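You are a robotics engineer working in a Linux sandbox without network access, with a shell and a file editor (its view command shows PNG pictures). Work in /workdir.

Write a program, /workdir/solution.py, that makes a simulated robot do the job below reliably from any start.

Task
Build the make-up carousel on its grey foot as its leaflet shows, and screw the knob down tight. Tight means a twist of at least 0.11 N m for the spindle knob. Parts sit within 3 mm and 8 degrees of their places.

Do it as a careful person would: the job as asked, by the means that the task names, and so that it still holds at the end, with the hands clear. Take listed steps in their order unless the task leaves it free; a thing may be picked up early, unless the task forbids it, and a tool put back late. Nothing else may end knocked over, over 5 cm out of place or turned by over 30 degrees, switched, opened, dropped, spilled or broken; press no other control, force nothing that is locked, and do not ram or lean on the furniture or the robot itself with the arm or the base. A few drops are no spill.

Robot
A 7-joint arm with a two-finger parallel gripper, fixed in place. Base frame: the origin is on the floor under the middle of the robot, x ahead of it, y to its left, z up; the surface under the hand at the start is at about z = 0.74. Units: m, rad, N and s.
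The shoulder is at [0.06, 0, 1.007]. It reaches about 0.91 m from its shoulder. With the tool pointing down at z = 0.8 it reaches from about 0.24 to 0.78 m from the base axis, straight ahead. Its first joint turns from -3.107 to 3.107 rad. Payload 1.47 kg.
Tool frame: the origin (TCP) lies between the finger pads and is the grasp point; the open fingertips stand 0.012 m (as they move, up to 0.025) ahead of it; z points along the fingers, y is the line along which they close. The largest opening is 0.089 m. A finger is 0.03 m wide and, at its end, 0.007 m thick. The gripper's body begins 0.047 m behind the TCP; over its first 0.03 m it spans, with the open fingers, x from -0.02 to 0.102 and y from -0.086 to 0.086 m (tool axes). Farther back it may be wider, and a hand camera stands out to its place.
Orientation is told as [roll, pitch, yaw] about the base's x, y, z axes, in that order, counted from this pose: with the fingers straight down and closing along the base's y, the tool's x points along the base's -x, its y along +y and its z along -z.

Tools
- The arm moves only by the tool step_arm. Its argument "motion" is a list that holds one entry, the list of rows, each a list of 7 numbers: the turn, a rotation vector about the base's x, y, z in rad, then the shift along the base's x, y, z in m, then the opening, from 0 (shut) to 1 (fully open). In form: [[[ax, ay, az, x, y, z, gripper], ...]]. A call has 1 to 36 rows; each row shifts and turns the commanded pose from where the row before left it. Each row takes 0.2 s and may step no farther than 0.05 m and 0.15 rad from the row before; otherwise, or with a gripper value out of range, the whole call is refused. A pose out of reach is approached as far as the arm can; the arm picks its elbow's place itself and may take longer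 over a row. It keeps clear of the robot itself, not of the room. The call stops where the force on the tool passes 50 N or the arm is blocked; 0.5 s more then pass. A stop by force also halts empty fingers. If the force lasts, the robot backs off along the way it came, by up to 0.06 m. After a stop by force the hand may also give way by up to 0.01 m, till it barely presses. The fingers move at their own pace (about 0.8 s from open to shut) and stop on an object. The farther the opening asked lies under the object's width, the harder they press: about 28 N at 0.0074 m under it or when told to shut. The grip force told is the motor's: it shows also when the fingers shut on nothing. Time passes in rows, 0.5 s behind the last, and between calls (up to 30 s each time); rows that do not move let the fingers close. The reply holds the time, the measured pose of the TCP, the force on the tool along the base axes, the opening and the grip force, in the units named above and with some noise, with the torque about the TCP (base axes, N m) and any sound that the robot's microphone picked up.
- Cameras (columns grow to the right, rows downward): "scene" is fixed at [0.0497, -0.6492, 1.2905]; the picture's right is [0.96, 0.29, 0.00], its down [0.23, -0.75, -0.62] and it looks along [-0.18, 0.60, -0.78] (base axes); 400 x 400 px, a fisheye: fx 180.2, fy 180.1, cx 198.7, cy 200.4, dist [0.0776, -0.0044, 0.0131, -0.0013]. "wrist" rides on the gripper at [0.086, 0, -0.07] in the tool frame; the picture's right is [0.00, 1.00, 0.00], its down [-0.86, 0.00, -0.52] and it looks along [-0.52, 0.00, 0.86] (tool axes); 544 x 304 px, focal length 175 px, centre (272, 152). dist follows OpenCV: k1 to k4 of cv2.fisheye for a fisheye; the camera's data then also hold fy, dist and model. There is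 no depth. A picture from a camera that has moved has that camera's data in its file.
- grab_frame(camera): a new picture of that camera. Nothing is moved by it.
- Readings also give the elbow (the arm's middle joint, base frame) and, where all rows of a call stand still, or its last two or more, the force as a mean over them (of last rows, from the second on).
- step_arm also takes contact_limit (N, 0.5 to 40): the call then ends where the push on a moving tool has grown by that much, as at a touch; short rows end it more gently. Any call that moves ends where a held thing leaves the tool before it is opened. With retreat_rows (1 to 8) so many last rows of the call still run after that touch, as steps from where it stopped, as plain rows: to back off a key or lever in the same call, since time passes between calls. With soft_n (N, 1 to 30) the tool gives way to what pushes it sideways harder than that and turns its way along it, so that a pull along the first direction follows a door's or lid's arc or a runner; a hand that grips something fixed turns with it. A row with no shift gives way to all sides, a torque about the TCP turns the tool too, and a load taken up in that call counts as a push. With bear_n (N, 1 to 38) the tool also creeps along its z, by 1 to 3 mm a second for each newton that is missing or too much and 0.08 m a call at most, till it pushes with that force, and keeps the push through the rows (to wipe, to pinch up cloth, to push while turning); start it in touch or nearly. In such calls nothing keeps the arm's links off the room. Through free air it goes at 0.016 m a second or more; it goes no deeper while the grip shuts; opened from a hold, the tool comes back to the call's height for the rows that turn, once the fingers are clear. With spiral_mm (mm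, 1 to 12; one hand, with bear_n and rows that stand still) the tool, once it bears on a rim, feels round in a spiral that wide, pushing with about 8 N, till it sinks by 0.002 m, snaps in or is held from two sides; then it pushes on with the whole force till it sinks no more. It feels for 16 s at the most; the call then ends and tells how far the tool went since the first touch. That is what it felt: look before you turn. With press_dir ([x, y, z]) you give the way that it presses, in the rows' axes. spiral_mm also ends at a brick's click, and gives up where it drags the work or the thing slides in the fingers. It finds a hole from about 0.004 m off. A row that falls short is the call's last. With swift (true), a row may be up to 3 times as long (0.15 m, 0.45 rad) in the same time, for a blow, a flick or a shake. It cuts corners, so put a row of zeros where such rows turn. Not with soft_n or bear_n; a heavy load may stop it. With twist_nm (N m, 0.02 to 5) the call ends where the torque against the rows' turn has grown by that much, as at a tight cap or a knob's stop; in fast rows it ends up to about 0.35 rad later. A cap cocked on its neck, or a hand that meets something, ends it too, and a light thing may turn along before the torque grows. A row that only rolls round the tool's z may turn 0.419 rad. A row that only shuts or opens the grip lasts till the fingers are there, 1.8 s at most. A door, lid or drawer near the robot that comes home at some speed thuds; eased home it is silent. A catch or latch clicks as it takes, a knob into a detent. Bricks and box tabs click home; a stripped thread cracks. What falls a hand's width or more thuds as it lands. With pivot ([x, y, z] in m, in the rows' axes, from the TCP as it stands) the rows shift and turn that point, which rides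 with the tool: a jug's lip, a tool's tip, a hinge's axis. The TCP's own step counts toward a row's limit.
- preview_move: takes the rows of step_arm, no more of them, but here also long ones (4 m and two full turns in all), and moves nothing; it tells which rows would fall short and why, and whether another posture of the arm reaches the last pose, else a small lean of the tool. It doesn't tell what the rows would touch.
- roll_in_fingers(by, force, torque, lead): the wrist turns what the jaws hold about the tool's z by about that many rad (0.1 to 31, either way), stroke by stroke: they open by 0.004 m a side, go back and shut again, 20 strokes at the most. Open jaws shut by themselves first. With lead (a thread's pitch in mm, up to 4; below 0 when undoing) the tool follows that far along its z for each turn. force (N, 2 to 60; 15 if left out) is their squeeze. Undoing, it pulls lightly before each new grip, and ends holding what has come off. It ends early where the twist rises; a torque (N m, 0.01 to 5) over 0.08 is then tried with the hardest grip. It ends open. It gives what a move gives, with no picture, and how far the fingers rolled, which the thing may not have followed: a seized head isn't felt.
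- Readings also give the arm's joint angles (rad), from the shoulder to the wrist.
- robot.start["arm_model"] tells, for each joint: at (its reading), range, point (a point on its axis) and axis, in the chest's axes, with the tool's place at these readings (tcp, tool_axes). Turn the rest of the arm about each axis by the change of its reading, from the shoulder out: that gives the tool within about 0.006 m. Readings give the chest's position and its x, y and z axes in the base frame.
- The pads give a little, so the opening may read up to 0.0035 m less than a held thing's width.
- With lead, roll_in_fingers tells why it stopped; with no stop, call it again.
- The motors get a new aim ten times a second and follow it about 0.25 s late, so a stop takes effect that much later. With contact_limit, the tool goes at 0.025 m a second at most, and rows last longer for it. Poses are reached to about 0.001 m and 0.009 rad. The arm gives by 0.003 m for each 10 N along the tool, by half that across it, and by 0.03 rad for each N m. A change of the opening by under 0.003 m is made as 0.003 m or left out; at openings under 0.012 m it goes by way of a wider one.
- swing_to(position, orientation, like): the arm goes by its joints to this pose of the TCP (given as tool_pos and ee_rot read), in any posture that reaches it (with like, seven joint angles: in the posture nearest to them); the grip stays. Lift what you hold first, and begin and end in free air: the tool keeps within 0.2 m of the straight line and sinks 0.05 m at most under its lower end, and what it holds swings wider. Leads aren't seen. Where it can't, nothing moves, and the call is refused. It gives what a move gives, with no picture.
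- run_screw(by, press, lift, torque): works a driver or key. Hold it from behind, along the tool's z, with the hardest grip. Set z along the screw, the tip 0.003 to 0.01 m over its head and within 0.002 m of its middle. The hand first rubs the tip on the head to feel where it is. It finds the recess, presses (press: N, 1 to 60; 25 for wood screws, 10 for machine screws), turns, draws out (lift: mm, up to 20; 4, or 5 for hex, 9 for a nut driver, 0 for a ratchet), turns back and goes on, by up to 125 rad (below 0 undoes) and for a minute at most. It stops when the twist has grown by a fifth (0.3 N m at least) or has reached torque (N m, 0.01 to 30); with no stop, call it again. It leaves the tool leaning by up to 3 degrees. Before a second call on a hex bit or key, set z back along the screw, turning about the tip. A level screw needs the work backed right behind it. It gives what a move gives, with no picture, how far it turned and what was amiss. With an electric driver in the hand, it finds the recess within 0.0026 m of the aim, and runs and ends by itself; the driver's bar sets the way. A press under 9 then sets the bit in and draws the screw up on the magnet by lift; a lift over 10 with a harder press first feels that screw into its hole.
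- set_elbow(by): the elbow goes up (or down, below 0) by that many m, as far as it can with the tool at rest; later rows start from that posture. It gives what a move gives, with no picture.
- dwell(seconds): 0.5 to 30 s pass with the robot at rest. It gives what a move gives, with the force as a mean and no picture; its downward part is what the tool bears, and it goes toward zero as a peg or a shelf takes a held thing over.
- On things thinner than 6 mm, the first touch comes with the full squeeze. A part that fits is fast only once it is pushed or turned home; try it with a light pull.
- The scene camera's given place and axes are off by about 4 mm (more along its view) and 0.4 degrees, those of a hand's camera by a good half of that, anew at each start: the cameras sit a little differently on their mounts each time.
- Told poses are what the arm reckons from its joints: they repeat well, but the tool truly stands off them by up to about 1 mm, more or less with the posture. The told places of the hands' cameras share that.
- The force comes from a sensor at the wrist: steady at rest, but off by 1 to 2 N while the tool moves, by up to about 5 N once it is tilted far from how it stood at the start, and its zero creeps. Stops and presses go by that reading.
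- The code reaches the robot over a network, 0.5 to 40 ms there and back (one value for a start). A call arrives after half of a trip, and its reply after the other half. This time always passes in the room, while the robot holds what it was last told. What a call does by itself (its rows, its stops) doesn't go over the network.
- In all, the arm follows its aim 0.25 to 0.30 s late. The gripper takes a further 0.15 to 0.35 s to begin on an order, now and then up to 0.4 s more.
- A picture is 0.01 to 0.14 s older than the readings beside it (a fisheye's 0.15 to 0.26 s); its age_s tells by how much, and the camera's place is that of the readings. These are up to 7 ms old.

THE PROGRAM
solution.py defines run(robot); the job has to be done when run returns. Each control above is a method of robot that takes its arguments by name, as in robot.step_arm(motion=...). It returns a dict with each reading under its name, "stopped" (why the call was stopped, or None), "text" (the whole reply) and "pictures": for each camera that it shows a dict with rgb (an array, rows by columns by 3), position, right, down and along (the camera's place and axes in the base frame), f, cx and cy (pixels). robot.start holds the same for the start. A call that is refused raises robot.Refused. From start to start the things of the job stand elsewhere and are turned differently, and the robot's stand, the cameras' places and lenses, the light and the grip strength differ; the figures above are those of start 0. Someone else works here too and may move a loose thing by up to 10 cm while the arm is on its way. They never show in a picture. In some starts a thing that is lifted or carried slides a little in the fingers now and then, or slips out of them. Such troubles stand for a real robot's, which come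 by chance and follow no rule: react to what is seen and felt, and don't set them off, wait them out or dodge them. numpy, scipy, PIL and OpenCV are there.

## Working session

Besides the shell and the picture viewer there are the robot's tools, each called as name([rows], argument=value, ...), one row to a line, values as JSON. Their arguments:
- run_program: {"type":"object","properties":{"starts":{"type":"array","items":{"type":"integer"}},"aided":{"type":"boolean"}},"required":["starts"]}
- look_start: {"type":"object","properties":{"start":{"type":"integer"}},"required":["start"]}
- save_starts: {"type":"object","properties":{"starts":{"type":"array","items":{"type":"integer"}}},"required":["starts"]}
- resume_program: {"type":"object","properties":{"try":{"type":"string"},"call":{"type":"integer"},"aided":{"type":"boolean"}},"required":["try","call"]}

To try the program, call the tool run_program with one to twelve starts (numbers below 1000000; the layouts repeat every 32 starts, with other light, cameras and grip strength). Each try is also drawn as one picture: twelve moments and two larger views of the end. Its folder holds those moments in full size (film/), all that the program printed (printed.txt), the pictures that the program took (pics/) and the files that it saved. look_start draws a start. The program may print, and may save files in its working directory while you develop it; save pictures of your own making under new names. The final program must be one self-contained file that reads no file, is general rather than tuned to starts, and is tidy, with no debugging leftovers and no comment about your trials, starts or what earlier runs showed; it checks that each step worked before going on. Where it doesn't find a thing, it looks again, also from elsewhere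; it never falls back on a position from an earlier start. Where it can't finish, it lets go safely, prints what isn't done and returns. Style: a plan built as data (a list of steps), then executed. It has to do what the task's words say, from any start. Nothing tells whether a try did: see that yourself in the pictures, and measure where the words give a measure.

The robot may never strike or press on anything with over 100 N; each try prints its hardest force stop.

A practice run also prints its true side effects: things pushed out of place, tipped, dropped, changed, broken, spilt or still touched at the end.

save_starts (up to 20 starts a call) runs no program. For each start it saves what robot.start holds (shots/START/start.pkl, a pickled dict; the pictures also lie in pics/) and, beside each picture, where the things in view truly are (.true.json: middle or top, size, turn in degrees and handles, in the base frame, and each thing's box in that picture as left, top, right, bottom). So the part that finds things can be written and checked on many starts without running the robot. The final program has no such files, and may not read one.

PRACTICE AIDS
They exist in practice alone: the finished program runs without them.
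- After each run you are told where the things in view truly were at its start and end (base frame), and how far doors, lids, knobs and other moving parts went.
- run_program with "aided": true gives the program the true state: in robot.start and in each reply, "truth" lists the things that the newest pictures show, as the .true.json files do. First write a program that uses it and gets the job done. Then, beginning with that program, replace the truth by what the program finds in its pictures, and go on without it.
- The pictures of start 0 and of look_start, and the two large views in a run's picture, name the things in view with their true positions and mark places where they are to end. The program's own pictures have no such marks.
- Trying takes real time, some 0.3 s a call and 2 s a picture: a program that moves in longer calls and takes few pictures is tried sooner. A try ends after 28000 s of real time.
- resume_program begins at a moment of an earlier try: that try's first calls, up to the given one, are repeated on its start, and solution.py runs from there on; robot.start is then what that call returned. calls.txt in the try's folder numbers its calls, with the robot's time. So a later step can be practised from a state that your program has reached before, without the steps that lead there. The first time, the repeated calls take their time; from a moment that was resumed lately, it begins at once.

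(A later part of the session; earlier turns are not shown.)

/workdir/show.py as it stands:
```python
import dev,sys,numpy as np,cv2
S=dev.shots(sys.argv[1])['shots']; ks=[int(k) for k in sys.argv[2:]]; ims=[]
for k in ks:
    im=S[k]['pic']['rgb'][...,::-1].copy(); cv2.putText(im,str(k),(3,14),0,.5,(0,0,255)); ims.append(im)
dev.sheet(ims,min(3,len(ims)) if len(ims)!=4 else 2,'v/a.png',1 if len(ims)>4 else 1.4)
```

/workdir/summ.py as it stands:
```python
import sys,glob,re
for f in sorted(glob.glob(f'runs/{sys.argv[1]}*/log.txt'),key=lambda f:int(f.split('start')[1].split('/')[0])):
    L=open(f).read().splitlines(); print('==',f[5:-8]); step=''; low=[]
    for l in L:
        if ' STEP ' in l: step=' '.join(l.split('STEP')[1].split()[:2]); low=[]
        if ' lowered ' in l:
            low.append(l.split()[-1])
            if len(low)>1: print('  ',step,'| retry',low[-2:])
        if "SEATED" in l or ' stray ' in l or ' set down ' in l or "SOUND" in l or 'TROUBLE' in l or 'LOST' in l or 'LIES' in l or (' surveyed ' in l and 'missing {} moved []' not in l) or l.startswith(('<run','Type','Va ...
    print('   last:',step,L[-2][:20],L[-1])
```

run_program(starts=[332,333,334,335,336,337,338,339,340,341,342,343], aided=true)

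```text
start 332: the program ran to its end; ended at 2736 s after 1468 calls; force stops 0; side effects: none; picture: runs/047_start332/film.png
truly, at the start (base frame, m): carousel foot middle [0.126, 0.463, 0.812], turned 0.0 degrees; turntable dish middle [-0.084, 0.388, 0.752], turned 1.0 degrees; grooved column middle [0.493, 0.56, 0.785], turned 27.0 degrees; dish divider middle [0.275, 0.577, 0.775], turned -78.0 degrees; dish divider middle [0.314, 0.585, 0.775], turned -78.0 degrees; dish divider middle [0.353, 0.593, 0.775], turned -78.0 degrees; dish divider middle [0.392, 0.602, 0.775], turned -78.0 degrees; cup deck middle [-0.063, 0.607, 0.748], turned -14.0 degrees; brush cup middle [0.234, 0.4, 0.762], turned 85.0 degrees; brush cup middle [0.504, 0.308, 0.762], turned 158.0 degrees; brush cup middle [0.295, 0.376, 0.762], turned -30.0 degrees; brush cup middle [0.176, 0.592, 0.762], turned 57.0 degrees; spindle collar middle [0.428, 0.441, 0.745], turned 164.0 degrees; spindle knob middle [0.076, 0.303, 0.753], turned -78.0 degrees
truly, at the end (base frame, m): carousel foot middle [0.126, 0.463, 0.812], turned 0.0 degrees; turntable dish middle [0.126, 0.462, 0.78], turned -27.0 degrees; grooved column middle [0.126, 0.463, 0.817], turned 45.0 degrees; dish divider middle [0.094, 0.495, 0.802], turned 134.0 degrees; dish divider middle [0.159, 0.495, 0.802], turned 43.0 degrees; dish divider middle [0.093, 0.43, 0.802], turned -136.0 degrees; dish divider middle [0.163, 0.424, 0.812], turned -46.0 degrees; cup deck middle [-0.063, 0.607, 0.748], turned -14.0 degrees; brush cup middle [0.234, 0.4, 0.762], turned 85.0 degrees; brush cup middle [0.504, 0.308, 0.762], turned 158.0 degrees; brush cup middle [0.295, 0.376, 0.762], turned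 -30.0 degrees; brush cup middle [0.176, 0.592, 0.762], turned 57.0 degrees; spindle collar middle [0.428, 0.441, 0.745], turned 164.0 degrees; carousel leaflet middle [0.258, 0.783, 0.873], turned 2.0 degrees; divider block middle [0.333, 0.589, 0.748], turned 12.0 degrees
gave up, as no divider is to be seen
not done: divider 4 into its groove
not done: deck onto the column
not done: collar over the spindle
not done: knob onto the spindle
not done: screw the knob down tight
not done: cup 1 into its hole
not done: cup 2 into its hole
not done: cup 3 into its hole
not done: cup 4 into its hole

start 333: the program ran to its end; ended at 1228 s after 653 calls; force stops 0; side effects: none; picture: runs/047_start333/film.png
truly, at the start (base frame, m): carousel foot middle [0.274, 0.546, 0.812], turned 131.0 degrees; turntable dish middle [0.058, 0.591, 0.752], turned 133.0 degrees; grooved column middle [0.158, 0.479, 0.785], turned 96.0 degrees; dish divider middle [0.459, 0.478, 0.775], turned -136.0 degrees; dish divider middle [0.487, 0.449, 0.775], turned -136.0 degrees; dish divider middle [0.514, 0.42, 0.775], turned -136.0 degrees; dish divider middle [0.542, 0.392, 0.775], turned -136.0 degrees; cup deck middle [0.21, 0.726, 0.748], turned -52.0 degrees; brush cup middle [0.442, 0.247, 0.762], turned 16.0 degrees; brush cup middle [0.511, 0.132, 0.762], turned -134.0 degrees; brush cup middle [0.339, 0.325, 0.762], turned 68.0 degrees; brush cup middle [0.587, 0.312, 0.762], turned 122.0 degrees; bearing ball middle [0.411, 0.594, 0.748], turned -40.0 degrees; bearing ball middle [0.347, 0.669, 0.748], turned -161.0 degrees; bearing ball middle [0.318, 0.414, 0.748], turned 76.0 degrees; bearing ball middle [0.393, 0.286, 0.748], turned -86.0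 degrees
truly, at the end (base frame, m): turntable dish middle [0.274, 0.547, 0.78], turned 129.0 degrees; dish divider middle [0.254, 0.588, 0.802], turned 115.0 degrees; dish divider middle [0.315, 0.567, 0.802], turned 26.0 degrees; cup deck middle [0.274, 0.547, 0.865], turned 26.0 degrees; brush cup middle [0.259, 0.505, 0.864], turned 58.0 degrees; brush cup middle [0.232, 0.562, 0.864], turned 13.0 degrees; brush cup middle [0.315, 0.532, 0.864], turned 19.0 degrees; brush cup middle [0.288, 0.588, 0.864], turned 70.0 degrees; spindle collar middle [0.274, 0.546, 0.868], turned -162.0 degrees; spindle knob middle [0.274, 0.546, 0.888], turned 145.0 degrees; carousel leaflet middle [0.487, 0.755, 0.873], turned -52.0 degrees; divider block middle [0.501, 0.435, 0.748], turned -46.0 degrees; ball block middle [0.304, 0.276, 0.746], turned -45.0 degrees

start 334: the program ran to its end; ended at 1244 s after 702 calls; force stops 0; side effects: none; picture: runs/047_start334/film.png
truly, at the start (base frame, m): carousel foot middle [0.379, -0.156, 0.812], turned 87.0 degrees; turntable dish middle [0.307, 0.046, 0.752], turned -89.0 degrees; grooved column middle [0.386, -0.291, 0.785], turned -23.0 degrees; dish divider middle [0.482, -0.309, 0.775], turned -169.0 degrees; dish divider middle [0.49, -0.348, 0.775], turned -169.0 degrees; dish divider middle [0.498, -0.387, 0.775], turned -169.0 degrees; dish divider middle [0.505, -0.426, 0.775], turned -169.0 degrees; cup deck middle [0.533, 0.046, 0.748], turned -92.0 degrees; brush cup middle [0.323, -0.472, 0.762], turned -165.0 degrees; brush cup middle [0.343, -0.385, 0.762], turned -52.0 degrees; brush cup middle [0.617, -0.417, 0.762], turned 105.0 degrees; brush cup middle [0.28, -0.598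, 0.762], turned -170.0 degrees; bearing ball middle [0.523, -0.079, 0.748], turned 138.0 degrees; bearing ball middle [0.485, -0.079, 0.748], turned 165.0 degrees; bearing ball middle [0.502, -0.169, 0.748], turned -146.0 degrees; spindle collar middle [0.509, -0.224, 0.745], turned 144.0 degrees
truly, at the end (base frame, m): carousel foot middle [0.378, -0.154, 0.812], turned 89.0 degrees; turntable dish middle [0.378, -0.155, 0.78], turned -117.0 degrees; grooved column middle [0.378, -0.155, 0.817], turned 18.0 degrees; dish divider middle [0.422, -0.141, 0.802], turned 17.0 degrees; dish divider middle [0.392, -0.198, 0.802], turned -73.0 degrees; dish divider middle [0.334, -0.169, 0.802], turned -163.0 degrees; cup deck middle [0.378, -0.155, 0.865], turned -162.0 degrees; brush cup middle [0.398, -0.116, 0.864], turned -46.0 degrees; brush cup middle [0.358, -0.194, 0.864], turned -96.0 degrees; brush cup middle [0.417, -0.175, 0.864], turned 110.0 degrees; brush cup middle [0.338, -0.134, 0.864], turned -125.0 degrees; spindle collar middle [0.379, -0.155, 0.868], turned 115.0 degrees; spindle knob middle [0.378, -0.154, 0.888], turned -154.0 degrees; divider block middle [0.494, -0.367, 0.748], turned -79.0 degrees; ball block middle [0.26, -0.37, 0.746], turned -90.0 degrees; carousel leaflet middle [0.745, -0.13, 0.873], turned -95.0 degrees

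start 335: the program ran to its end; ended at 1271 s after 683 calls; force stops 0; side effects: none; picture: runs/047_start335/film.png
truly, at the start (base frame, m): carousel foot middle [0.409, -0.118, 0.812], turned -95.0 degrees; turntable dish middle [0.318, 0.127, 0.752], turned 18.0 degrees; grooved column middle [0.416, -0.295, 0.785], turned 142.0 degrees; dish divider middle [0.557, -0.229, 0.775], turned 178.0 degrees; dish divider middle [0.556, -0.269, 0.775], turned 178.0 degrees; dish divider middle [0.555, -0.309, 0.775], turned 178.0 degrees; dish divider middle [0.554, -0.349, 0.775], turned 178.0 degrees; cup deck middle [0.531, 0.088, 0.748], turned -82.0 degrees; brush cup middle [0.349, -0.237, 0.762], turned -168.0 degrees; brush cup middle [0.366, -0.398, 0.762], turned 133.0 degrees; brush cup middle [0.254, -0.51, 0.762], turned 32.0 degrees; brush cup middle [0.433, -0.378, 0.762], turned -118.0 degrees; bearing ball middle [0.246, -0.058, 0.748], turned -137.0 degrees; bearing ball middle [0.426, -0.511, 0.748], turned 98.0 degrees; bearing ball middle [0.362, -0.33, 0.748], turned -151.0 degrees; bearing ball middle [0.308, -0.511, 0.748], turned 51.0 degrees
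truly, at the end (base frame, m): turntable dish middle [0.409, -0.118, 0.78], turned -33.0 degrees; dish divider middle [0.449, -0.096, 0.802], turned 29.0 degrees; dish divider middle [0.432, -0.157, 0.802], turned -61.0 degrees; dish divider middle [0.37, -0.14, 0.802], turned -151.0 degrees; cup deck middle [0.41, -0.118, 0.865], turned -151.0 degrees; brush cup middle [0.452, -0.131, 0.864], turned -91.0 degrees; brush cup middle [0.398, -0.16, 0.864], turned 94.0 degrees; brush cup middle [0.421, -0.076, 0.864], turned -177.0 degrees; brush cup middle [0.367, -0.106, 0.864], turned -88.0 degrees; spindle collar middle [0.409, -0.118, 0.868], turned 112.0 degrees; spindle knob middle [0.409, -0.118, 0.888], turned 46.0 degrees; divider block middle [0.556, -0.289, 0.748], turned -92.0 degrees; ball block middle [0.26, -0.32, 0.746], turned -90.0 degrees; carousel leaflet middle [0.747, -0.212, 0.873], turned -93.0 degrees

start 336: the program ran to its end; ended at 1281 s after 706 calls; force stops 0; side effects: none; picture: runs/047_start336/film.png
truly, at the start (base frame, m): carousel foot middle [0.41, -0.177, 0.812], turned -90.0 degrees; turntable dish middle [0.335, 0.035, 0.752], turned -87.0 degrees; grooved column middle [0.353, -0.506, 0.785], turned -153.0 degrees; dish divider middle [0.538, -0.349, 0.775], turned -177.0 degrees; dish divider middle [0.54, -0.389, 0.775], turned -177.0 degrees; dish divider middle [0.542, -0.429, 0.775], turned -177.0 degrees; dish divider middle [0.545, -0.469, 0.775], turned -177.0 degrees; cup deck middle [0.524, 0.02, 0.748], turned -83.0 degrees; brush cup middle [0.524, -0.108, 0.762], turned 109.0 degrees; brush cup middle [0.438, -0.586, 0.762], turned 88.0 degrees; brush cup middle [0.394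, -0.35, 0.762], turned -80.0 degrees; brush cup middle [0.399, -0.424, 0.762], turned -55.0 degrees; bearing ball middle [0.52, -0.172, 0.748], turned -22.0 degrees; bearing ball middle [0.368, -0.605, 0.748], turned -101.0 degrees; bearing ball middle [0.298, -0.593, 0.748], turned 79.0 degrees; bearing ball middle [0.31, -0.369, 0.748], turned -72.0 degrees
truly, at the end (base frame, m): carousel foot middle [0.41, -0.177, 0.812], turned -90.0 degrees; turntable dish middle [0.41, -0.177, 0.78], turned -115.0 degrees; grooved column middle [0.41, -0.177, 0.817], turned -162.0 degrees; dish divider middle [0.454, -0.163, 0.802], turned 18.0 degrees; dish divider middle [0.424, -0.22, 0.802], turned -71.0 degrees; dish divider middle [0.396, -0.133, 0.802], turned 108.0 degrees; dish divider middle [0.367, -0.191, 0.802], turned -162.0 degrees; cup deck middle [0.41, -0.177, 0.865], turned -72.0 degrees; brush cup middle [0.449, -0.197, 0.864], turned 21.0 degrees; brush cup middle [0.39, -0.216, 0.864], turned 44.0 degrees; brush cup middle [0.43, -0.138, 0.864], turned 26.0 degrees; brush cup middle [0.371, -0.157, 0.864], turned -36.0 degrees; spindle collar middle [0.41, -0.177, 0.868], turned -124.0 degrees; spindle knob middle [0.41, -0.177, 0.888], turned 116.0 degrees; ball block middle [0.26, -0.37, 0.746], turned -90.0 degrees; divider block middle [0.541, -0.408, 0.748], turned -87.0 degrees

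start 337: the program ran to its end; ended at 1334 s after 736 calls; force stops 0; side effects: none; picture: runs/047_start337/film.png
truly, at the start (base frame, m): carousel foot middle [0.118, 0.47, 0.812], turned -14.0 degrees; turntable dish middle [-0.083, 0.371, 0.752], turned -10.0 degrees; grooved column middle [0.251, 0.447, 0.785], turned 3.0 degrees; dish divider middle [0.281, 0.589, 0.775], turned -89.0 degrees; dish divider middle [0.321, 0.59, 0.775], turned -89.0 degrees; dish divider middle [0.361, 0.59, 0.775], turned -89.0 degrees; dish divider middle [0.401, 0.591, 0.775], turned -89.0 degrees; cup deck middle [-0.077, 0.572, 0.748], turned -5.0 degrees; brush cup middle [0.48, 0.548, 0.762], turned 169.0 degrees; brush cup middle [0.182, 0.604, 0.762], turned -38.0 degrees; brush cup middle [0.392, 0.378, 0.762], turned 65.0 degrees; brush cup middle [0.431, 0.466, 0.762], turned -103.0 degrees; bearing ball middle [0.339, 0.379, 0.748], turned -102.0 degrees; bearing ball middle [0.266, 0.376, 0.748], turned 80.0 degrees; bearing ball middle [0.488, 0.283, 0.748], turned -57.0 degrees; spindle collar middle [0.495, 0.443, 0.745], turned 119.0 degrees
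truly, at the end (base frame, m): turntable dish middle [0.118, 0.471, 0.78], turned -49.0 degrees; dish divider middle [0.091, 0.507, 0.802], turned 128.0 degrees; dish divider middle [0.155, 0.499, 0.802], turned 38.0 degrees; cup deck middle [0.119, 0.471, 0.865], turned -52.0 degrees; brush cup middle [0.124, 0.515, 0.864], turned -169.0 degrees; brush cup middle [0.163, 0.466, 0.864], turned 16.0 degrees; brush cup middle [0.075, 0.477, 0.864], turned -167.0 degrees; brush cup middle [0.114, 0.427, 0.864], turned -62.0 degrees; spindle collar middle [0.118, 0.471, 0.868], turned 180.0 degrees; spindle knob middle [0.118, 0.471, 0.888], turned 166.0 degrees; carousel leaflet middle [0.177, 0.778, 0.873], turned -5.0 degrees; divider block middle [0.344, 0.597, 0.748], turned -6.0 degrees; ball block middle [0.32, 0.31, 0.746], turned 0.0 degrees

start 338: the program ran to its end; ended at 1359 s after 730 calls; force stops 0; side effects: none; picture: runs/047_start338/film.png
truly, at the start (base frame, m): carousel foot middle [0.257, 0.461, 0.812], turned -4.0 degrees; turntable dish middle [0.025, 0.383, 0.752], turned -6.0 degrees; grooved column middle [0.397, 0.44, 0.785], turned 86.0 degrees; dish divider middle [0.393, 0.574, 0.775], turned -93.0 degrees; dish divider middle [0.433, 0.573, 0.775], turned -93.0 degrees; dish divider middle [0.472, 0.571, 0.775], turned -93.0 degrees; dish divider middle [0.512, 0.569, 0.775], turned -93.0 degrees; cup deck middle [0.028, 0.572, 0.748], turned 1.0 degrees; brush cup middle [0.532, 0.428, 0.762], turned 118.0 degrees; brush cup middle [0.223, 0.284, 0.762], turned 62.0 degrees; brush cup middle [0.647, 0.336, 0.762], turned 60.0 degrees; brush cup middle [0.47, 0.436, 0.762], turned 97.0 degrees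; bearing ball middle [0.174, 0.343, 0.748], turned 50.0 degrees; bearing ball middle [0.291, 0.28, 0.748], turned -101.0 degrees; spindle collar middle [0.237, 0.344, 0.745], turned -18.0 degrees; spindle knob middle [0.302, 0.62, 0.753], turned 90.0 degrees
truly, at the end (base frame, m): carousel foot middle [0.257, 0.461, 0.812], turned -4.0 degrees; turntable dish middle [0.257, 0.462, 0.78], turned -40.0 degrees; grooved column middle [0.257, 0.461, 0.817], turned 110.0 degrees; dish divider middle [0.242, 0.504, 0.802], turned 110.0 degrees; dish divider middle [0.301, 0.477, 0.802], turned 21.0 degrees; dish divider middle [0.214, 0.446, 0.802], turned -161.0 degrees; dish divider middle [0.273, 0.419, 0.802], turned -70.0 degrees; cup deck middle [0.257, 0.462, 0.865], turned 20.0 degrees; brush cup middle [0.238, 0.422, 0.864], turned 173.0 degrees; brush cup middle [0.217, 0.481, 0.864], turned 173.0 degrees; brush cup middle [0.276, 0.502, 0.864], turned 96.0 degrees; brush cup middle [0.297, 0.443, 0.864], turned 38.0 degrees; spindle collar middle [0.257, 0.462, 0.868], turned 133.0 degrees; spindle knob middle [0.257, 0.461, 0.888], turned -139.0 degrees; divider block middle [0.452, 0.572, 0.748], turned -3.0 degrees; ball block middle [0.42, 0.31, 0.746], turned 0.0 degrees

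start 339: the program ran to its end; ended at 1782 s after 967 calls; force stops 0; side effects: none; picture: runs/047_start339/film.png
truly, at the start (base frame, m): carousel foot middle [0.4, -0.195, 0.812], turned 3.0 degrees; turntable dish middle [0.328, 0.02, 0.752], turned -90.0 degrees; grooved column middle [0.562, -0.214, 0.785], turned 165.0 degrees; dish divider middle [0.522, -0.327, 0.775], turned -176.0 degrees; dish divider middle [0.524, -0.367, 0.775], turned -176.0 degrees; dish divider middle [0.527, -0.407, 0.775], turned -176.0 degrees; dish divider middle [0.53, -0.447, 0.775], turned -176.0 degrees; cup deck middle [0.524, 0.019, 0.748], turned -59.0 degrees; brush cup middle [0.456, -0.551, 0.762], turned -180.0 degrees; brush cup middle [0.273, -0.206, 0.762], turned 5.0 degrees; brush cup middle [0.413, -0.37, 0.762], turned 109.0 degrees; brush cup middle [0.347, -0.471, 0.762], turned 30.0 degrees; bearing ball middle [0.499, -0.255, 0.748], turned -90.0 degrees; bearing ball middle [0.247, -0.507, 0.748], turned -55.0 degrees; bearing ball middle [0.439, -0.457, 0.748], turned 153.0 degrees; bearing ball middle [0.353, -0.408, 0.748], turned 166.0 degrees
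truly, at the end (base frame, m): carousel foot middle [0.399, -0.193, 0.812], turned 3.0 degrees; turntable dish middle [0.4, -0.194, 0.78], turned -133.0 degrees; grooved column middle [0.4, -0.194, 0.817], turned -81.0 degrees; dish divider middle [0.445, -0.186, 0.802], turned 10.0 degrees; dish divider middle [0.406, -0.239, 0.802], turned -83.0 degrees; dish divider middle [0.393, -0.148, 0.802], turned 98.0 degrees; dish divider middle [0.354, -0.201, 0.802], turned -172.0 degrees; cup deck middle [0.4, -0.193, 0.865], turned -80.0 degrees; brush cup middle [0.375, -0.23, 0.864], turned 178.0 degrees; brush cup middle [0.436, -0.219, 0.864], turned 135.0 degrees; brush cup middle [0.426, -0.157, 0.864], turned -150.0 degrees; brush cup middle [0.365, -0.168, 0.864], turned 69.0 degrees; spindle collar middle [0.4, -0.194, 0.868], turned 16.0 degrees; spindle knob middle [0.399, -0.193, 0.888], turned -136.0 degrees; ball block middle [0.26, -0.37, 0.746], turned -90.0 degrees; divider block middle [0.526, -0.387, 0.748], turned -86.0 degrees

start 340: the program ran to its end; ended at 1265 s after 686 calls; force stops 0; side effects: none; picture: runs/047_start340/film.png
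truly, at the start (base frame, m): carousel foot middle [0.358, 0.458, 0.812], turned -45.0 degrees; turntable dish middle [0.143, 0.523, 0.752], turned 43.0 degrees; grooved column middle [0.447, 0.383, 0.785], turned -29.0 degrees; dish divider middle [0.528, 0.361, 0.775], turned -133.0 degrees; dish divider middle [0.557, 0.334, 0.775], turned -133.0 degrees; dish divider middle [0.586, 0.307, 0.775], turned -133.0 degrees; dish divider middle [0.615, 0.279, 0.775], turned -133.0 degrees; cup deck middle [0.252, 0.683, 0.748], turned -45.0 degrees; brush cup middle [0.324, 0.592, 0.762], turned -114.0 degrees; brush cup middle [0.434, 0.23, 0.762], turned 8.0 degrees; brush cup middle [0.489, 0.161, 0.762], turned -45.0 degrees; brush cup middle [0.629, 0.155, 0.762], turned -116.0 degrees; bearing ball middle [0.566, 0.059, 0.748], turned 66.0 degrees; bearing ball middle [0.336, 0.326, 0.748], turned 40.0 degrees; bearing ball middle [0.54, 0.085, 0.748], turned 174.0 degrees; bearing ball middle [0.468, 0.064, 0.748], turned -32.0 degrees
truly, at the end (base frame, m): turntable dish middle [0.359, 0.459, 0.78], turned 8.0 degrees; dish divider middle [0.356, 0.505, 0.802], turned 94.0 degrees; dish divider middle [0.404, 0.462, 0.802], turned 4.0 degrees; cup deck middle [0.359, 0.459, 0.865], turned -86.0 degrees; brush cup middle [0.388, 0.493, 0.864], turned -129.0 degrees; brush cup middle [0.331, 0.425, 0.864], turned 44.0 degrees; brush cup middle [0.326, 0.488, 0.864], turned 75.0 degrees; brush cup middle [0.392, 0.431, 0.864], turned 50.0 degrees; spindle collar middle [0.358, 0.458, 0.868], turned 146.0 degrees; spindle knob middle [0.359, 0.458, 0.888], turned -60.0 degrees; carousel leaflet middle [0.603, 0.659, 0.873], turned -54.0 degrees; divider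 block middle [0.572, 0.32, 0.748], turned -43.0 degrees; ball block middle [0.375, 0.205, 0.746], turned -45.0 degrees

start 341: the program ran to its end; ended at 1235 s after 683 calls; force stops 0; side effects: none; picture: runs/047_start341/film.png
truly, at the start (base frame, m): carousel foot middle [0.39, -0.131, 0.812], turned -89.0 degrees; turntable dish middle [0.321, 0.084, 0.752], turned -87.0 degrees; grooved column middle [0.259, -0.089, 0.785], turned 70.0 degrees; dish divider middle [0.523, -0.259, 0.775], turned -176.0 degrees; dish divider middle [0.527, -0.299, 0.775], turned -176.0 degrees; dish divider middle [0.53, -0.339, 0.775], turned -176.0 degrees; dish divider middle [0.533, -0.379, 0.775], turned -176.0 degrees; cup deck middle [0.521, 0.068, 0.748], turned -30.0 degrees; brush cup middle [0.266, -0.534, 0.762], turned -130.0 degrees; brush cup middle [0.329, -0.407, 0.762], turned -48.0 degrees; brush cup middle [0.559, -0.502, 0.762], turned -33.0 degrees; brush cup middle [0.427, -0.469, 0.762], turned 93.0 degrees; bearing ball middle [0.342, -0.319, 0.748], turned 12.0 degrees; bearing ball middle [0.426, -0.38, 0.748], turned -150.0 degrees; bearing ball middle [0.327, -0.249, 0.748], turned -10.0 degrees; bearing ball middle [0.383, -0.4, 0.748], turned 21.0 degrees
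truly, at the end (base frame, m): turntable dish middle [0.39, -0.131, 0.78], turned -125.0 degrees; dish divider middle [0.43, -0.11, 0.802], turned 28.0 degrees; dish divider middle [0.412, -0.172, 0.802], turned -62.0 degrees; dish divider middle [0.349, -0.153, 0.802], turned -153.0 degrees; cup deck middle [0.39, -0.131, 0.865], turned -62.0 degrees; brush cup middle [0.348, -0.119, 0.864], turned -73.0 degrees; brush cup middle [0.402, -0.09, 0.864], turned 73.0 degrees; brush cup middle [0.432, -0.145, 0.864], turned -3.0 degrees; brush cup middle [0.376, -0.173, 0.864], turned 48.0 degrees; spindle collar middle [0.39, -0.131, 0.868], turned -68.0 degrees; spindle knob middle [0.39, -0.131, 0.888], turned 48.0 degrees; ball block middle [0.26, -0.32, 0.746], turned -90.0 degrees; divider block middle [0.528, -0.319, 0.748], turned -86.0 degrees; carousel leaflet middle [0.709, -0.275, 0.873], turned -93.0 degrees

start 342: the program ran to its end; ended at 1551 s after 853 calls; force stops 0; side effects: none; picture: runs/047_start342/film.png
truly, at the start (base frame, m): carousel foot middle [0.219, 0.489, 0.812], turned -1.0 degrees; turntable dish middle [0.018, 0.377, 0.752], turned -86.0 degrees; grooved column middle [0.286, 0.621, 0.785], turned 11.0 degrees; dish divider middle [0.381, 0.569, 0.775], turned -90.0 degrees; dish divider middle [0.421, 0.569, 0.775], turned -90.0 degrees; dish divider middle [0.461, 0.569, 0.775], turned -90.0 degrees; dish divider middle [0.501, 0.569, 0.775], turned -90.0 degrees; cup deck middle [0.042, 0.576, 0.748], turned -2.0 degrees; brush cup middle [0.576, 0.433, 0.762], turned 143.0 degrees; brush cup middle [0.625, 0.539, 0.762], turned 102.0 degrees; brush cup middle [0.421, 0.467, 0.762], turned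 91.0 degrees; brush cup middle [0.492, 0.472, 0.762], turned -152.0 degrees; bearing ball middle [0.578, 0.269, 0.748], turned -13.0 degrees; bearing ball middle [0.53, 0.289, 0.748], turned 54.0 degrees; bearing ball middle [0.502, 0.363, 0.756], turned 169.0 degrees; bearing ball middle [0.275, 0.283, 0.748], turned 26.0 degrees
truly, at the end (base frame, m): carousel foot middle [0.219, 0.49, 0.812], turned -1.0 degrees; turntable dish middle [0.219, 0.489, 0.78], turned -117.0 degrees; grooved column middle [0.219, 0.489, 0.817], turned 25.0 degrees; dish divider middle [0.261, 0.507, 0.802], turned 22.0 degrees; dish divider middle [0.177, 0.47, 0.802], turned -155.0 degrees; dish divider middle [0.238, 0.447, 0.802], turned -66.0 degrees; cup deck middle [0.219, 0.489, 0.865], turned -65.0 degrees; brush cup middle [0.204, 0.447, 0.864], turned 170.0 degrees; brush cup middle [0.235, 0.53, 0.864], turned -55.0 degrees; brush cup middle [0.26, 0.474, 0.864], turned 24.0 degrees; brush cup middle [0.178, 0.504, 0.864], turned -38.0 degrees; spindle collar middle [0.219, 0.489, 0.868], turned -121.0 degrees; spindle knob middle [0.219, 0.49, 0.888], turned 70.0 degrees; carousel leaflet middle [0.193, 0.793, 0.873], turned -9.0 degrees; divider block middle [0.441, 0.569, 0.748], turned 0.0 degrees; ball block middle [0.436, 0.36, 0.746], turned 4.0 degrees

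start 343: the program ran to its end; ended at 1836 s after 1131 calls; force stops 0; side effects: none; picture: runs/047_start343/film.png
truly, at the start (base frame, m): carousel foot middle [0.415, 0.465, 0.812], turned 88.0 degrees; turntable dish middle [0.388, 0.669, 0.752], turned -3.0 degrees; grooved column middle [0.388, 0.081, 0.785], turned 114.0 degrees; dish divider middle [0.56, 0.318, 0.775], turned -175.0 degrees; dish divider middle [0.563, 0.278, 0.775], turned -175.0 degrees; dish divider middle [0.567, 0.239, 0.775], turned -175.0 degrees; dish divider middle [0.57, 0.199, 0.775], turned -175.0 degrees; cup deck middle [0.573, 0.638, 0.748], turned -94.0 degrees; brush cup middle [0.395, 0.329, 0.762], turned -88.0 degrees; brush cup middle [0.471, 0.232, 0.762], turned -21.0 degrees; brush cup middle [0.363, 0.163, 0.762], turned -3.0 degrees; brush cup middle [0.526, 0.129, 0.762], turned 34.0 degrees; bearing ball middle [0.476, 0.363, 0.748], turned 145.0 degrees; bearing ball middle [0.465, 0.317, 0.748], turned -167.0 degrees; bearing ball middle [0.409, 0.228, 0.748], turned -18.0 degrees; bearing ball middle [0.265, 0.463, 0.748], turned 102.0 degrees
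truly, at the end (base frame, m): carousel foot middle [0.413, 0.462, 0.812], turned 88.0 degrees; turntable dish middle [0.414, 0.462, 0.78], turned -29.0 degrees; grooved column middle [0.388, 0.081, 0.785], turned 114.0 degrees; dish divider middle [0.56, 0.318, 0.775], turned -175.0 degrees; dish divider middle [0.563, 0.278, 0.775], turned -175.0 degrees; dish divider middle [0.567, 0.239, 0.775], turned -175.0 degrees; dish divider middle [0.57, 0.199, 0.775], turned -175.0 degrees; cup deck middle [0.573, 0.638, 0.748], turned -94.0 degrees; brush cup middle [0.469, -0.16, 0.762], turned -161.0 degrees; brush cup middle [0.471, 0.232, 0.762], turned -21.0 degrees; brush cup middle [0.363, 0.163, 0.762], turned -3.0 degrees; brush cup middle [0.526, 0.129, 0.762], turned 34.0 degrees; spindle collar middle [0.418, 0.153, 0.745], turned 7.0 degrees; spindle knob middle [0.63, 0.385, 0.753], turned -133.0 degrees; ball block middle [0.31, 0.28, 0.746], turned -90.0 degrees; divider block middle [0.565, 0.259, 0.748], turned -85.0 degrees
gave up, as the dish is not in its seat
not done: dish over the spindle
not done: column over the spindle
not done: divider 1 into its groove
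not done: divider 2 into its groove
not done: divider 3 into its groove
not done: divider 4 into its groove
not done: deck onto the column
not done: collar over the spindle
not done: knob onto the spindle
not done: screw the knob down tight
not done: cup 1 into its hole
not done: cup 2 into its hole
not done: cup 3 into its hole
not done: cup 4 into its hole
```

```bash
cd /workdir; python summ.py 047 | grep -v "cup . | retry\|SEATED ball\| SEATED divider" | cut -c1-140 | awk '/^==/{n=0} {n++; if (n<22) print}'
```

```text
== 047_start332
   divider 4 | [785 #90 c476] UNSEATED divider 3  | err [ -5.1   5.4 -10. ] mytilt 0 yaw 0 tilt 22
   divider 4 | [785 #90 c476] TROUBLE the divider is not in its seat || []
   divider 4 | [807 #93 c490] UNSEATED divider 3  | err [ -4.8   5.4 -10. ] mytilt 0 yaw 0 tilt 22
   divider 4 | [854 #104 c522] surveyed missing {'divider': 1} moved [] carousel [126.17 462.19 740.  ]
   divider 4 | [898 #107 c534] UNSEATED divider 3  | err [ -4.9   5.4 -10. ] mytilt 0 yaw 0 tilt 22
   divider 4 | [933 #110 c546] stray divider [ 47.5  801.79 955.3 ] 0.18 [ 74.21 774.14 903.  ] | err [-16.6 309.7 152.7] mytilt 91 yaw 140 
   divider 4 | [954 #113 c558] stray divider [ 51.66 700.5  790.41] 0.23 [ 70.21 698.14 758.  ] | err [-15.9 217.2 -19.5] mytilt 105 yaw 145
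   divider 4 | [954 #113 c558] TROUBLE no divider is to be seen || []
   divider 4 | [982 #116 c577] UNSEATED divider 3  | err [ -4.9   5.4 -10. ] mytilt 0 yaw 0 tilt 22
   divider 4 | [1037 #127 c611] surveyed missing {'divider': 1} moved [] carousel [126.1  462.16 740.  ]
   divider 4 | [1077 #130 c623] UNSEATED divider 3  | err [ -5.    5.5 -10. ] mytilt 0 yaw 0 tilt 22
   divider 4 | [1117 #133 c638] stray divider [ 47.88 768.49 898.26] 0.19 [ 62.15 786.21 878.  ] | err [-17.3 280.8  92.5] mytilt 97 yaw 138
   divider 4 | [1140 #136 c653] stray divider [ 86.29 677.81 752.87] 0.15 [ 66.15 698.21 753.  ] | err [-11.3 205.4 -29.7] mytilt 50 yaw -13
   divider 4 | [1140 #136 c653] TROUBLE no divider is to be seen || []
   divider 4 | [1163 #139 c667] UNSEATED divider 3  | err [ -5.    5.5 -10. ] mytilt 0 yaw 0 tilt 22
   divider 4 | [1214 #150 c700] surveyed missing {'divider': 1} moved [] carousel [126.06 462.08 740.  ]
   divider 4 | [1256 #153 c712] UNSEATED divider 3  | err [ -4.8   5.5 -10. ] mytilt 0 yaw 0 tilt 22
   divider 4 | [1289 #155 c722] stray divider [ 81.67 781.13 894.22] 0.14 [ 74.27 826.2  848.  ] | err [-13.  301.6 117.9] mytilt 31 yaw -11
   divider 4 | [1311 #158 c737] stray divider [ 49.08 815.87 961.85] 0.14 [ 74.27 770.2  903.  ] | err [-15.2 323.4 156.3] mytilt 97 yaw 136
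   divider 4 | [1311 #158 c737] TROUBLE no divider is to be seen || []
== 047_start333
   last: cup 4 [1223 #125 c651] car cpu 77
== 047_start334
   ball 5 | [243 #36 c164] TROUBLE a pose was out of reach || ["out of reach, approached as far as the arm can: row 2 (row 2: the arm would 
   last: cup 4 [1240 #137 c699] car cpu 81
== 047_start335
   last: cup 4 [1266 #130 c681] car cpu 77
== 047_start336
   divider 4 | retry ['85.10', '85.00']
   divider 4 | retry ['85.00', '-0.10']
   collar over | retry ['7.50', '-0.30']
   knob onto | [849 #102 c543] set down knob [ 356. -516.  740.] | err [-102.  -229.    -0.5] mytilt 0 yaw 0 tilt 0
   last: cup 4 [1277 #133 c705] car cpu 80
== 047_start337
   make room | [116 #18 c70] set down knob [606. 334. 740.] | err [ 488.  -261.    -0.5] mytilt 0 yaw 0 tilt 0
   collar over | retry ['7.10', '-0.70']
   last: cup 4 [1330 #137 c734] car cpu 80
== 047_start338
   cup 4 | [1196 #123 c640] TROUBLE the cup is not where it was || []
   cup 4 | [1239 #129 c666] stray cup [597.47 354.58 740.  ] 0.70 [599.25 352.81 788.  ] | err [-0.5 -0.4  0.5] mytilt 0 yaw 0 tilt 0
   last: cup 4 [1354 #146 c727] car cpu 118
== 047_start339
   make room | [115 #18 c67] set down collar [ 318. -568.  740.]
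   collar over | [748 #92 c475] TROUBLE the collar is not where it was || []
   collar over | [796 #98 c503] stray collar [ 255.   -597.02  740.  ] 0.66 [ 254.56 -596.06  748.  ] | err [ 0. -0.  0.] mytilt 0 yaw 0 til
   collar over | [916 #115 c574] UNSEATED collar 1  | err [ 0.8 -0.1 -3. ] mytilt 0 yaw 0 tilt 13
   collar over | [938 #118 c586] UNSEATED collar 3  | err [ 0.8 -0.1 -3. ] mytilt 0 yaw 0 tilt 13
   collar over | [938 #118 c586] TROUBLE the collar is not in its seat || []
   collar over | [960 #121 c600] UNSEATED collar 3  | err [ 0.5  0.2 -3. ] mytilt 0 yaw 0 tilt 13
   collar over | [999 #124 c613] stray collar [ 363.78 -171.99  856.62] 0.18 [ 364.81 -166.06  848.  ] | err [-34.7  26.7 -13.4] mytilt 79 y
   collar over | [1019 #127 c626] stray collar [ 346.86 -186.73  758.61] 0.13 [ 336.81 -190.06  743.  ] | err [ -50.6    2.9 -112.3] mytilt 
   collar over | [1040 #130 c639] stray collar [ 393.73 -127.    757.34] 0.12 [ 384.81 -126.06  748.  ] | err [ -10.4   69.3 -111.9] mytilt 
   collar over | [1080 #141 c673] surveyed missing {'collar': 1} moved [] carousel [ 400.45 -193.55  740.  ]
   collar over | [1128 #144 c685] UNSEATED collar 3  | err [ 0.4  0.2 -3. ] mytilt 0 yaw 0 tilt 13
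   collar over | [1167 #147 c697] stray collar [ 377.16 -168.23  843.3 ] 0.18 [ 364.45 -165.55  848.  ] | err [-27.2  23.8 -26.4] mytilt 75 
   collar over | [1192 #150 c713] stray collar [ 346.28 -185.09  759.63] 0.15 [ 332.45 -193.55  743.  ] | err [ -51.1    4.7 -111.2] mytilt 
   collar over | [1219 #153 c727] stray collar [ 663.1  -589.59  774.35] 0.09 [ 660.43 -577.83  763.  ]
   collar over | [1240 #156 c739] stray collar [ 707.52 -563.78  762.67] 0.14 [ 696.43 -577.83  758.  ]
   collar over | [1262 #159 c752] stray collar [ 399.3  -194.1   866.37] 0.62 [ 400.43 -193.83  878.  ] | err [ 0.4 -0.3  0.2] mytilt 13 yaw
   collar over | [1296 #162 c769] set down collar [516. -26. 740.] | err [ 116.  168. -126.] mytilt 0 yaw 0 tilt 13
   collar over | retry ['1.30', '-0.00']
   last: cup 4 [1778 #199 c964] car cpu 200
== 047_start340
   last: cup 4 [1261 #129 c685] car cpu 78
== 047_start341
   last: cup 4 [1231 #129 c682] car cpu 78
== 047_start342
   make room | [123 #18 c70] set down column [606. 326. 740.] | err [ 320.  -296.     0.5] mytilt 0 yaw 19 tilt 0
   make room | [159 #21 c88] set down collar [-56. 630. 740.] | err [-266.   22.    0.] mytilt 0 yaw 0 tilt 0
   ball 6 | [398 #51 c240] TROUBLE the ball is in the way of the fingers || ["stopped in row 8: the force on the tool changed by as much as 
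   ball 6 | [440 #57 c266] stray ball [501.67 364.36 748.  ] 0.86 [499.67 364.36 763.  ] | err [-0.3  1.4  0. ] mytilt 0 yaw 0 tilt 16
   collar over | [926 #117 c581] TROUBLE the collar is not where it was || []
   collar over | [971 #123 c608] stray collar [-56.41 629.12 740.  ] 0.47 [-56.56 629.27 743.  ] | err [-0.4  0.1  0. ] mytilt 0 yaw 0 tilt 
   cup 4 | [1475 #168 c816] TROUBLE there is no clear way || []
   last: cup 4 [1547 #174 c849] car cpu 131
== 047_start343
   dish over | [382 #51 c246] UNSEATED dish 1  | err [-0.8  0.5 -0. ] mytilt 0 yaw 0 tilt 0
   dish over | [403 #54 c258] UNSEATED dish 3  | err [-0.8  0.5 -0. ] mytilt 0 yaw 0 tilt 0
   dish over | [403 #54 c258] TROUBLE the dish is not in its seat || []
   dish over | [425 #57 c272] UNSEATED dish 3  | err [ 33.9 -17.3   0. ] mytilt 0 yaw 0 tilt 0
   dish over | [447 #60 c284] stray dish [414.66 463.32 765.18] 0.63 [358.24 484.52 748.  ] | err [-0.3 -0.7 -2.8] mytilt 0 yaw 0 tilt 0
   dish over | [484 #71 c318] surveyed missing {} moved ['foot'] carousel [453.01 442.38 740.  ]
   dish over | [528 #74 c337] set down dish [ 440. -222.  740.] | err [  26. -686.  -28.] mytilt 0 yaw 0 tilt 0
   dish over | [558 #78 c353] TROUBLE the carousel is not where it was || []
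   dish over | [583 #78 c361] set down dish [ 440. -222.  740.] | err [  48. -757. -191.] mytilt 0 yaw 0 tilt 0
   dish over | retry ['-0.40', '-0.29']
   dish over | [691 #95 c433] UNSEATED dish 1  | err [-0.3  0.6 -0. ] mytilt 0 yaw 0 tilt 0
   dish over | [712 #98 c445] UNSEATED dish 3  | err [-0.3  0.6 -0. ] mytilt 0 yaw 0 tilt 0
   dish over | [712 #98 c445] TROUBLE the dish is not in its seat || []
   dish over | [734 #101 c459] UNSEATED dish 3  | err [ 22.6 -15.1  -0. ] mytilt 0 yaw 0 tilt 0
   dish over | [756 #104 c471] stray dish [414.7 463.1 765.2] 0.65 [362.71 500.65 763.  ] | err [-0.3 -0.9 -2.8] mytilt 0 yaw 0 tilt 0
   dish over | [797 #115 c505] surveyed missing {} moved ['foot'] carousel [461.45 517.73 740.  ]
   dish over | [807 #116 c509] TROUBLE the foot is not where it was || []
   dish over | [849 #127 c545] surveyed missing {} moved ['foot'] carousel [462.56 522.13 740.  ]
   dish over | [861 #128 c549] TROUBLE the foot is not where it was || []
   dish over | [908 #139 c585] surveyed missing {} moved ['foot'] carousel [399.57 516.71 740.  ]
```

```bash
cd /workdir && C='s/ r\[[^]]*\]//;s/  */ /g'; grep -B19 -m1 "UNSEATED divider 3" runs/047_start332/log.txt | sed "$C" | cut -c1-130; echo; grep -B17 -m1 "UNSEATED dish 1" runs/047_start343/log.txt | sed "$C" | cut -c1-130; echo; grep -B14 -m1 "UNSEATED collar 1" runs/047_start339/log.txt | sed "$C" | cut -c1-130; echo; grep -B5 -A2 "TROUBLE" runs/047_start334/log.txt | sed "$C" | cut -c1-260;  grep -B4 -A2 "no clear way" runs/047_start342/log.txt | sed "$C" | cut -c1-130; python show.py 047_start343 51 52 53 54 55 56; cp v/a.png v/b.png; python show.py 047_start332 88 89 90 91 92 93
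```

```text
[686 #80 c415] level 24 True 25.40 [-0.06 0.02 -0.09] [0.08, 0.2, 0.03]
[690 #80 c417] level -1.00 True 0.10 [-0.13 0.2 -0.16] [0.07, 0.2, 0.03]
[690 #80 c417] lowered 0.10
[698 #81 c423] carousel [126.32 462.73 740. ] 0.56 | err [ 0.3 -0.3 0.5] mytilt 0 yaw 1 tilt 0
[698 #81 c423] STEP divider 4 into its groove
[713 #82 c429] sight divider [392.04 601.25 745. ] 0.35 | err [ 0. -0.8 0. ] mytilt 0 yaw -0 tilt 0
[716 #83 c431] sight divider [392.03 601.8 745. ] 0.32 | err [ 0. -0.2 0. ] mytilt 0 yaw -0 tilt 0
[722 #84 c435] gripped divider [-18.83 -0.12 60.98] 0.39 | err [ 0. -0.2 0. ] mytilt 0 yaw -0 tilt 0
[723 #84 c436] seat cost 0.33
[731 #85 c440] carousel [126.42 462.7 740. ] 0.48 | err [ 0.4 -0.3 0.5] mytilt 0 yaw 1 tilt 0
[741 #86 c446] level 78.40 True 79.10 [ 0.14 -0.13 -0.09] [0.09, 0.23, 0.03]
[744 #86 c448] level 63.40 True 63.50 [ 0.23 0. -0.11] [0.06, 0.21, 0.03]
[748 #86 c450] level 26 True 26.70 [ 0.08 0. -0.05] [0.07, 0.2, 0.03]
[750 #86 c452] level 24 True 24.70 [ 0.26 -0.16 0.07] [0.09, 0.23, 0.03]
[753 #86 c454] level -1.00 False 19.30 [ 0.14 -0.1 2.08] [0.06, 0.2, 0.02]
[756 #86 c456] level -1.00 False 16.80 [ 0.9 -0.46 3.14] [-0.03, 0.16, 0.02]
[758 #86 c458] level -1.00 False 17.00 [0.28 0. 2.96] [0.02, 0.21, 0.03]
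[758 #86 c458] lowered 17.00
[765 #87 c464] carousel [126.1 462.17 740. ] 0.49 | err [ 0.1 -0.8 0.5] mytilt 0 yaw -1 tilt 0
[785 #90 c476] UNSEATED divider 3 | err [ -5.1 5.4 -10. ] mytilt 0 yaw 0 tilt 22

[321 #44 c205] lowered 11.80
[329 #45 c211] carousel [414.38 464.37 740. ] 0.37 | err [-0.6 -0.6 -0. ] mytilt 0 yaw 3 tilt 0
[329 #45 c211] STEP dish over the spindle
[334 #46 c215] sight dish [384.23 668.3 740. ] 0.47 | err [-3.8 -0.7 -0. ] mytilt 0 yaw 0 tilt 0
[336 #47 c217] sight dish [383.23 667.02 740. ] 0.35 | err [-4.8 -2. -0. ] mytilt 0 yaw 0 tilt 0
[342 #48 c221] gripped dish [-0.43 81.5 31.03] 0.22 | err [-2.4 -1.2 0. ] mytilt 0 yaw 0 tilt 0
[343 #48 c222] seat cost 0.32
[350 #49 c226] hold dish [-0.42 81.51 35.03] -4.00 0.39 0.28 | err [-1.6 0.8 -3. ] mytilt 0 yaw 0 tilt 1
[350 #49 c226] carousel [414.24 464.13 740. ] 0.35 | err [-0.8 -0.9 -0. ] mytilt 0 yaw -0 tilt 0
[354 #50 c229] hold dish [-0.42 81.51 35.03] 0.00 0.40 0.40 | err [-1.6 0.5 -2. ] mytilt 0 yaw 0 tilt 1
[359 #50 c232] level 109 True 109.30 [ 0.14 -0.3 0.3 ] [0.09, 0.12, 0.0]
[362 #50 c234] level 94 True 94.40 [-2.23 0.66 0.58] [0.07, 0.15, -0.04]
[368 #50 c236] level 26 True 26.50 [-2.86 0.94 2.15] [-0.04, 0.08, -0.08]
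[370 #50 c238] level 24 True 23.80 [-0.66 -0.01 0.43] [0.02, 0.1, -0.03]
[374 #50 c240] level -1.00 True -0.40 [ 0.09 -0.06 -0.01] [0.06, 0.11, 0.0]
[374 #50 c240] lowered -0.40
[382 #51 c246] carousel [414.24 464.52 740. ] 0.39 | err [-0.8 -0.5 -0. ] mytilt 0 yaw 3 tilt 0
[382 #51 c246] UNSEATED dish 1 | err [-0.8 0.5 -0. ] mytilt 0 yaw 0 tilt 0

[870 #111 c543] sight collar [ 255.17 -596.53 740. ] 0.50 | err [0.2 0.5 0. ] mytilt 0 yaw 0 tilt 0
[876 #112 c547] gripped collar [-0.55 0.03 27.5 ] 0.32 | err [ 0.7 -0.2 -0. ] mytilt 0 yaw 0 tilt 0
[877 #112 c548] seat cost 1.07
[886 #113 c552] hold collar [-0.55 0.03 27.5 ] 0.50 0.29 0.29 | err [-0.5 -0.7 -0.8] mytilt 0 yaw 0 tilt 0
[886 #113 c552] carousel [ 400.73 -194.1 740. ] 0.60 | err [ 0.7 -0.1 0.5] mytilt 0 yaw 2 tilt 0
[890 #114 c555] hold collar [-0.55 0.03 27.5 ] 0.00 0.29 0.29 | err [-0.3 0.2 -0.2] mytilt 0 yaw 0 tilt 0
[896 #114 c558] level 14 True 14.80 [ 0.03 -0.15 -0.2 ] [0.13, 0.02, -0.02]
[899 #114 c560] level -1.00 False 7.70 [-0.03 -0.16 -0.2 ] [0.1, 0.06, 0.0]
[901 #114 c562] level -1.00 False 7.50 [ 0.09 -0.09 -0.23] [0.11, 0.06, 0.0]
[904 #114 c564] level -1.00 False 7.30 [ 0.09 -0.1 -0.18] [0.13, 0.07, 0.0]
[907 #114 c566] level -1.00 False 1.40 [ 0.06 -0.04 -0.02] [0.09, 0.01, 0.0]
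[909 #114 c568] level -1.00 True 1.30 [-2.81 -0.99 3.83] [0.06, 0.03, 0.0]
[909 #114 c568] lowered 1.30
[916 #115 c574] carousel [ 400.81 -194.06 740. ] 0.52 | err [ 0.8 -0.1 0.5] mytilt 0 yaw 2 tilt 0
[916 #115 c574] UNSEATED collar 1 | err [ 0.8 -0.1 -3. ] mytilt 0 yaw 0 tilt 13

[229 #34 c153] lowered 12.00
[236 #35 c159] carousel [ 379.16 -155.76 740. ] 0.37 | err [ 0.2 0.2 -0. ] mytilt 0 yaw 0 tilt 0
[236 #35 c159] STEP ball 5 into its seat
 refused swing_to [ 0.21 -0.1 0.94] it found no way there; nothing moved
[242 #36 c163] sight ball [ 210.25 -103.82 740. ] 0.97 | err [-1.7 -0.8 0. ] mytilt 0 yaw 0 tilt 0
[243 #36 c164] TROUBLE a pose was out of reach || ["out of reach, approached as far as the arm can: row 2 (row 2: the arm would meet the robot's body; short by 0.007 m and 0.0 rad)"]
[281 #47 c200] surveyed missing {} moved [] carousel [ 379.11 -156.01 740. ]
[294 #48 c204] sight ball [ 213.25 -103.82 740. ] 0.70 | err [ 1.3 -0.8 0. ] mytilt 0 yaw 0 tilt 0
[1466 #166 c809] sight cup [624.73 538.72 740. ] 0.61 | err [-0.3 -0.3 0.5] mytilt 0 yaw 0 tilt 0
[1468 #167 c811] sight cup [624.61 539.03 740. ] 0.46 | err [-0.4 0. 0.5] mytilt 0 yaw 0 tilt 0
[1474 #168 c815] gripped cup [16.78 0.14 50.65] 0.36 | err [-1.6 0. -0.5] mytilt 0 yaw 0 tilt 0
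[1475 #168 c816] seat cost 1.40
[1475 #168 c816] TROUBLE there is no clear way || []
[1491 #170 c825] seat cost 3.08
[1518 #171 c829] hold cup [16.78 0.14 50.65] 0.50 0.34 0.34 | err [0.7 0.5 0.1] mytilt 0 yaw 0 tilt 0
```

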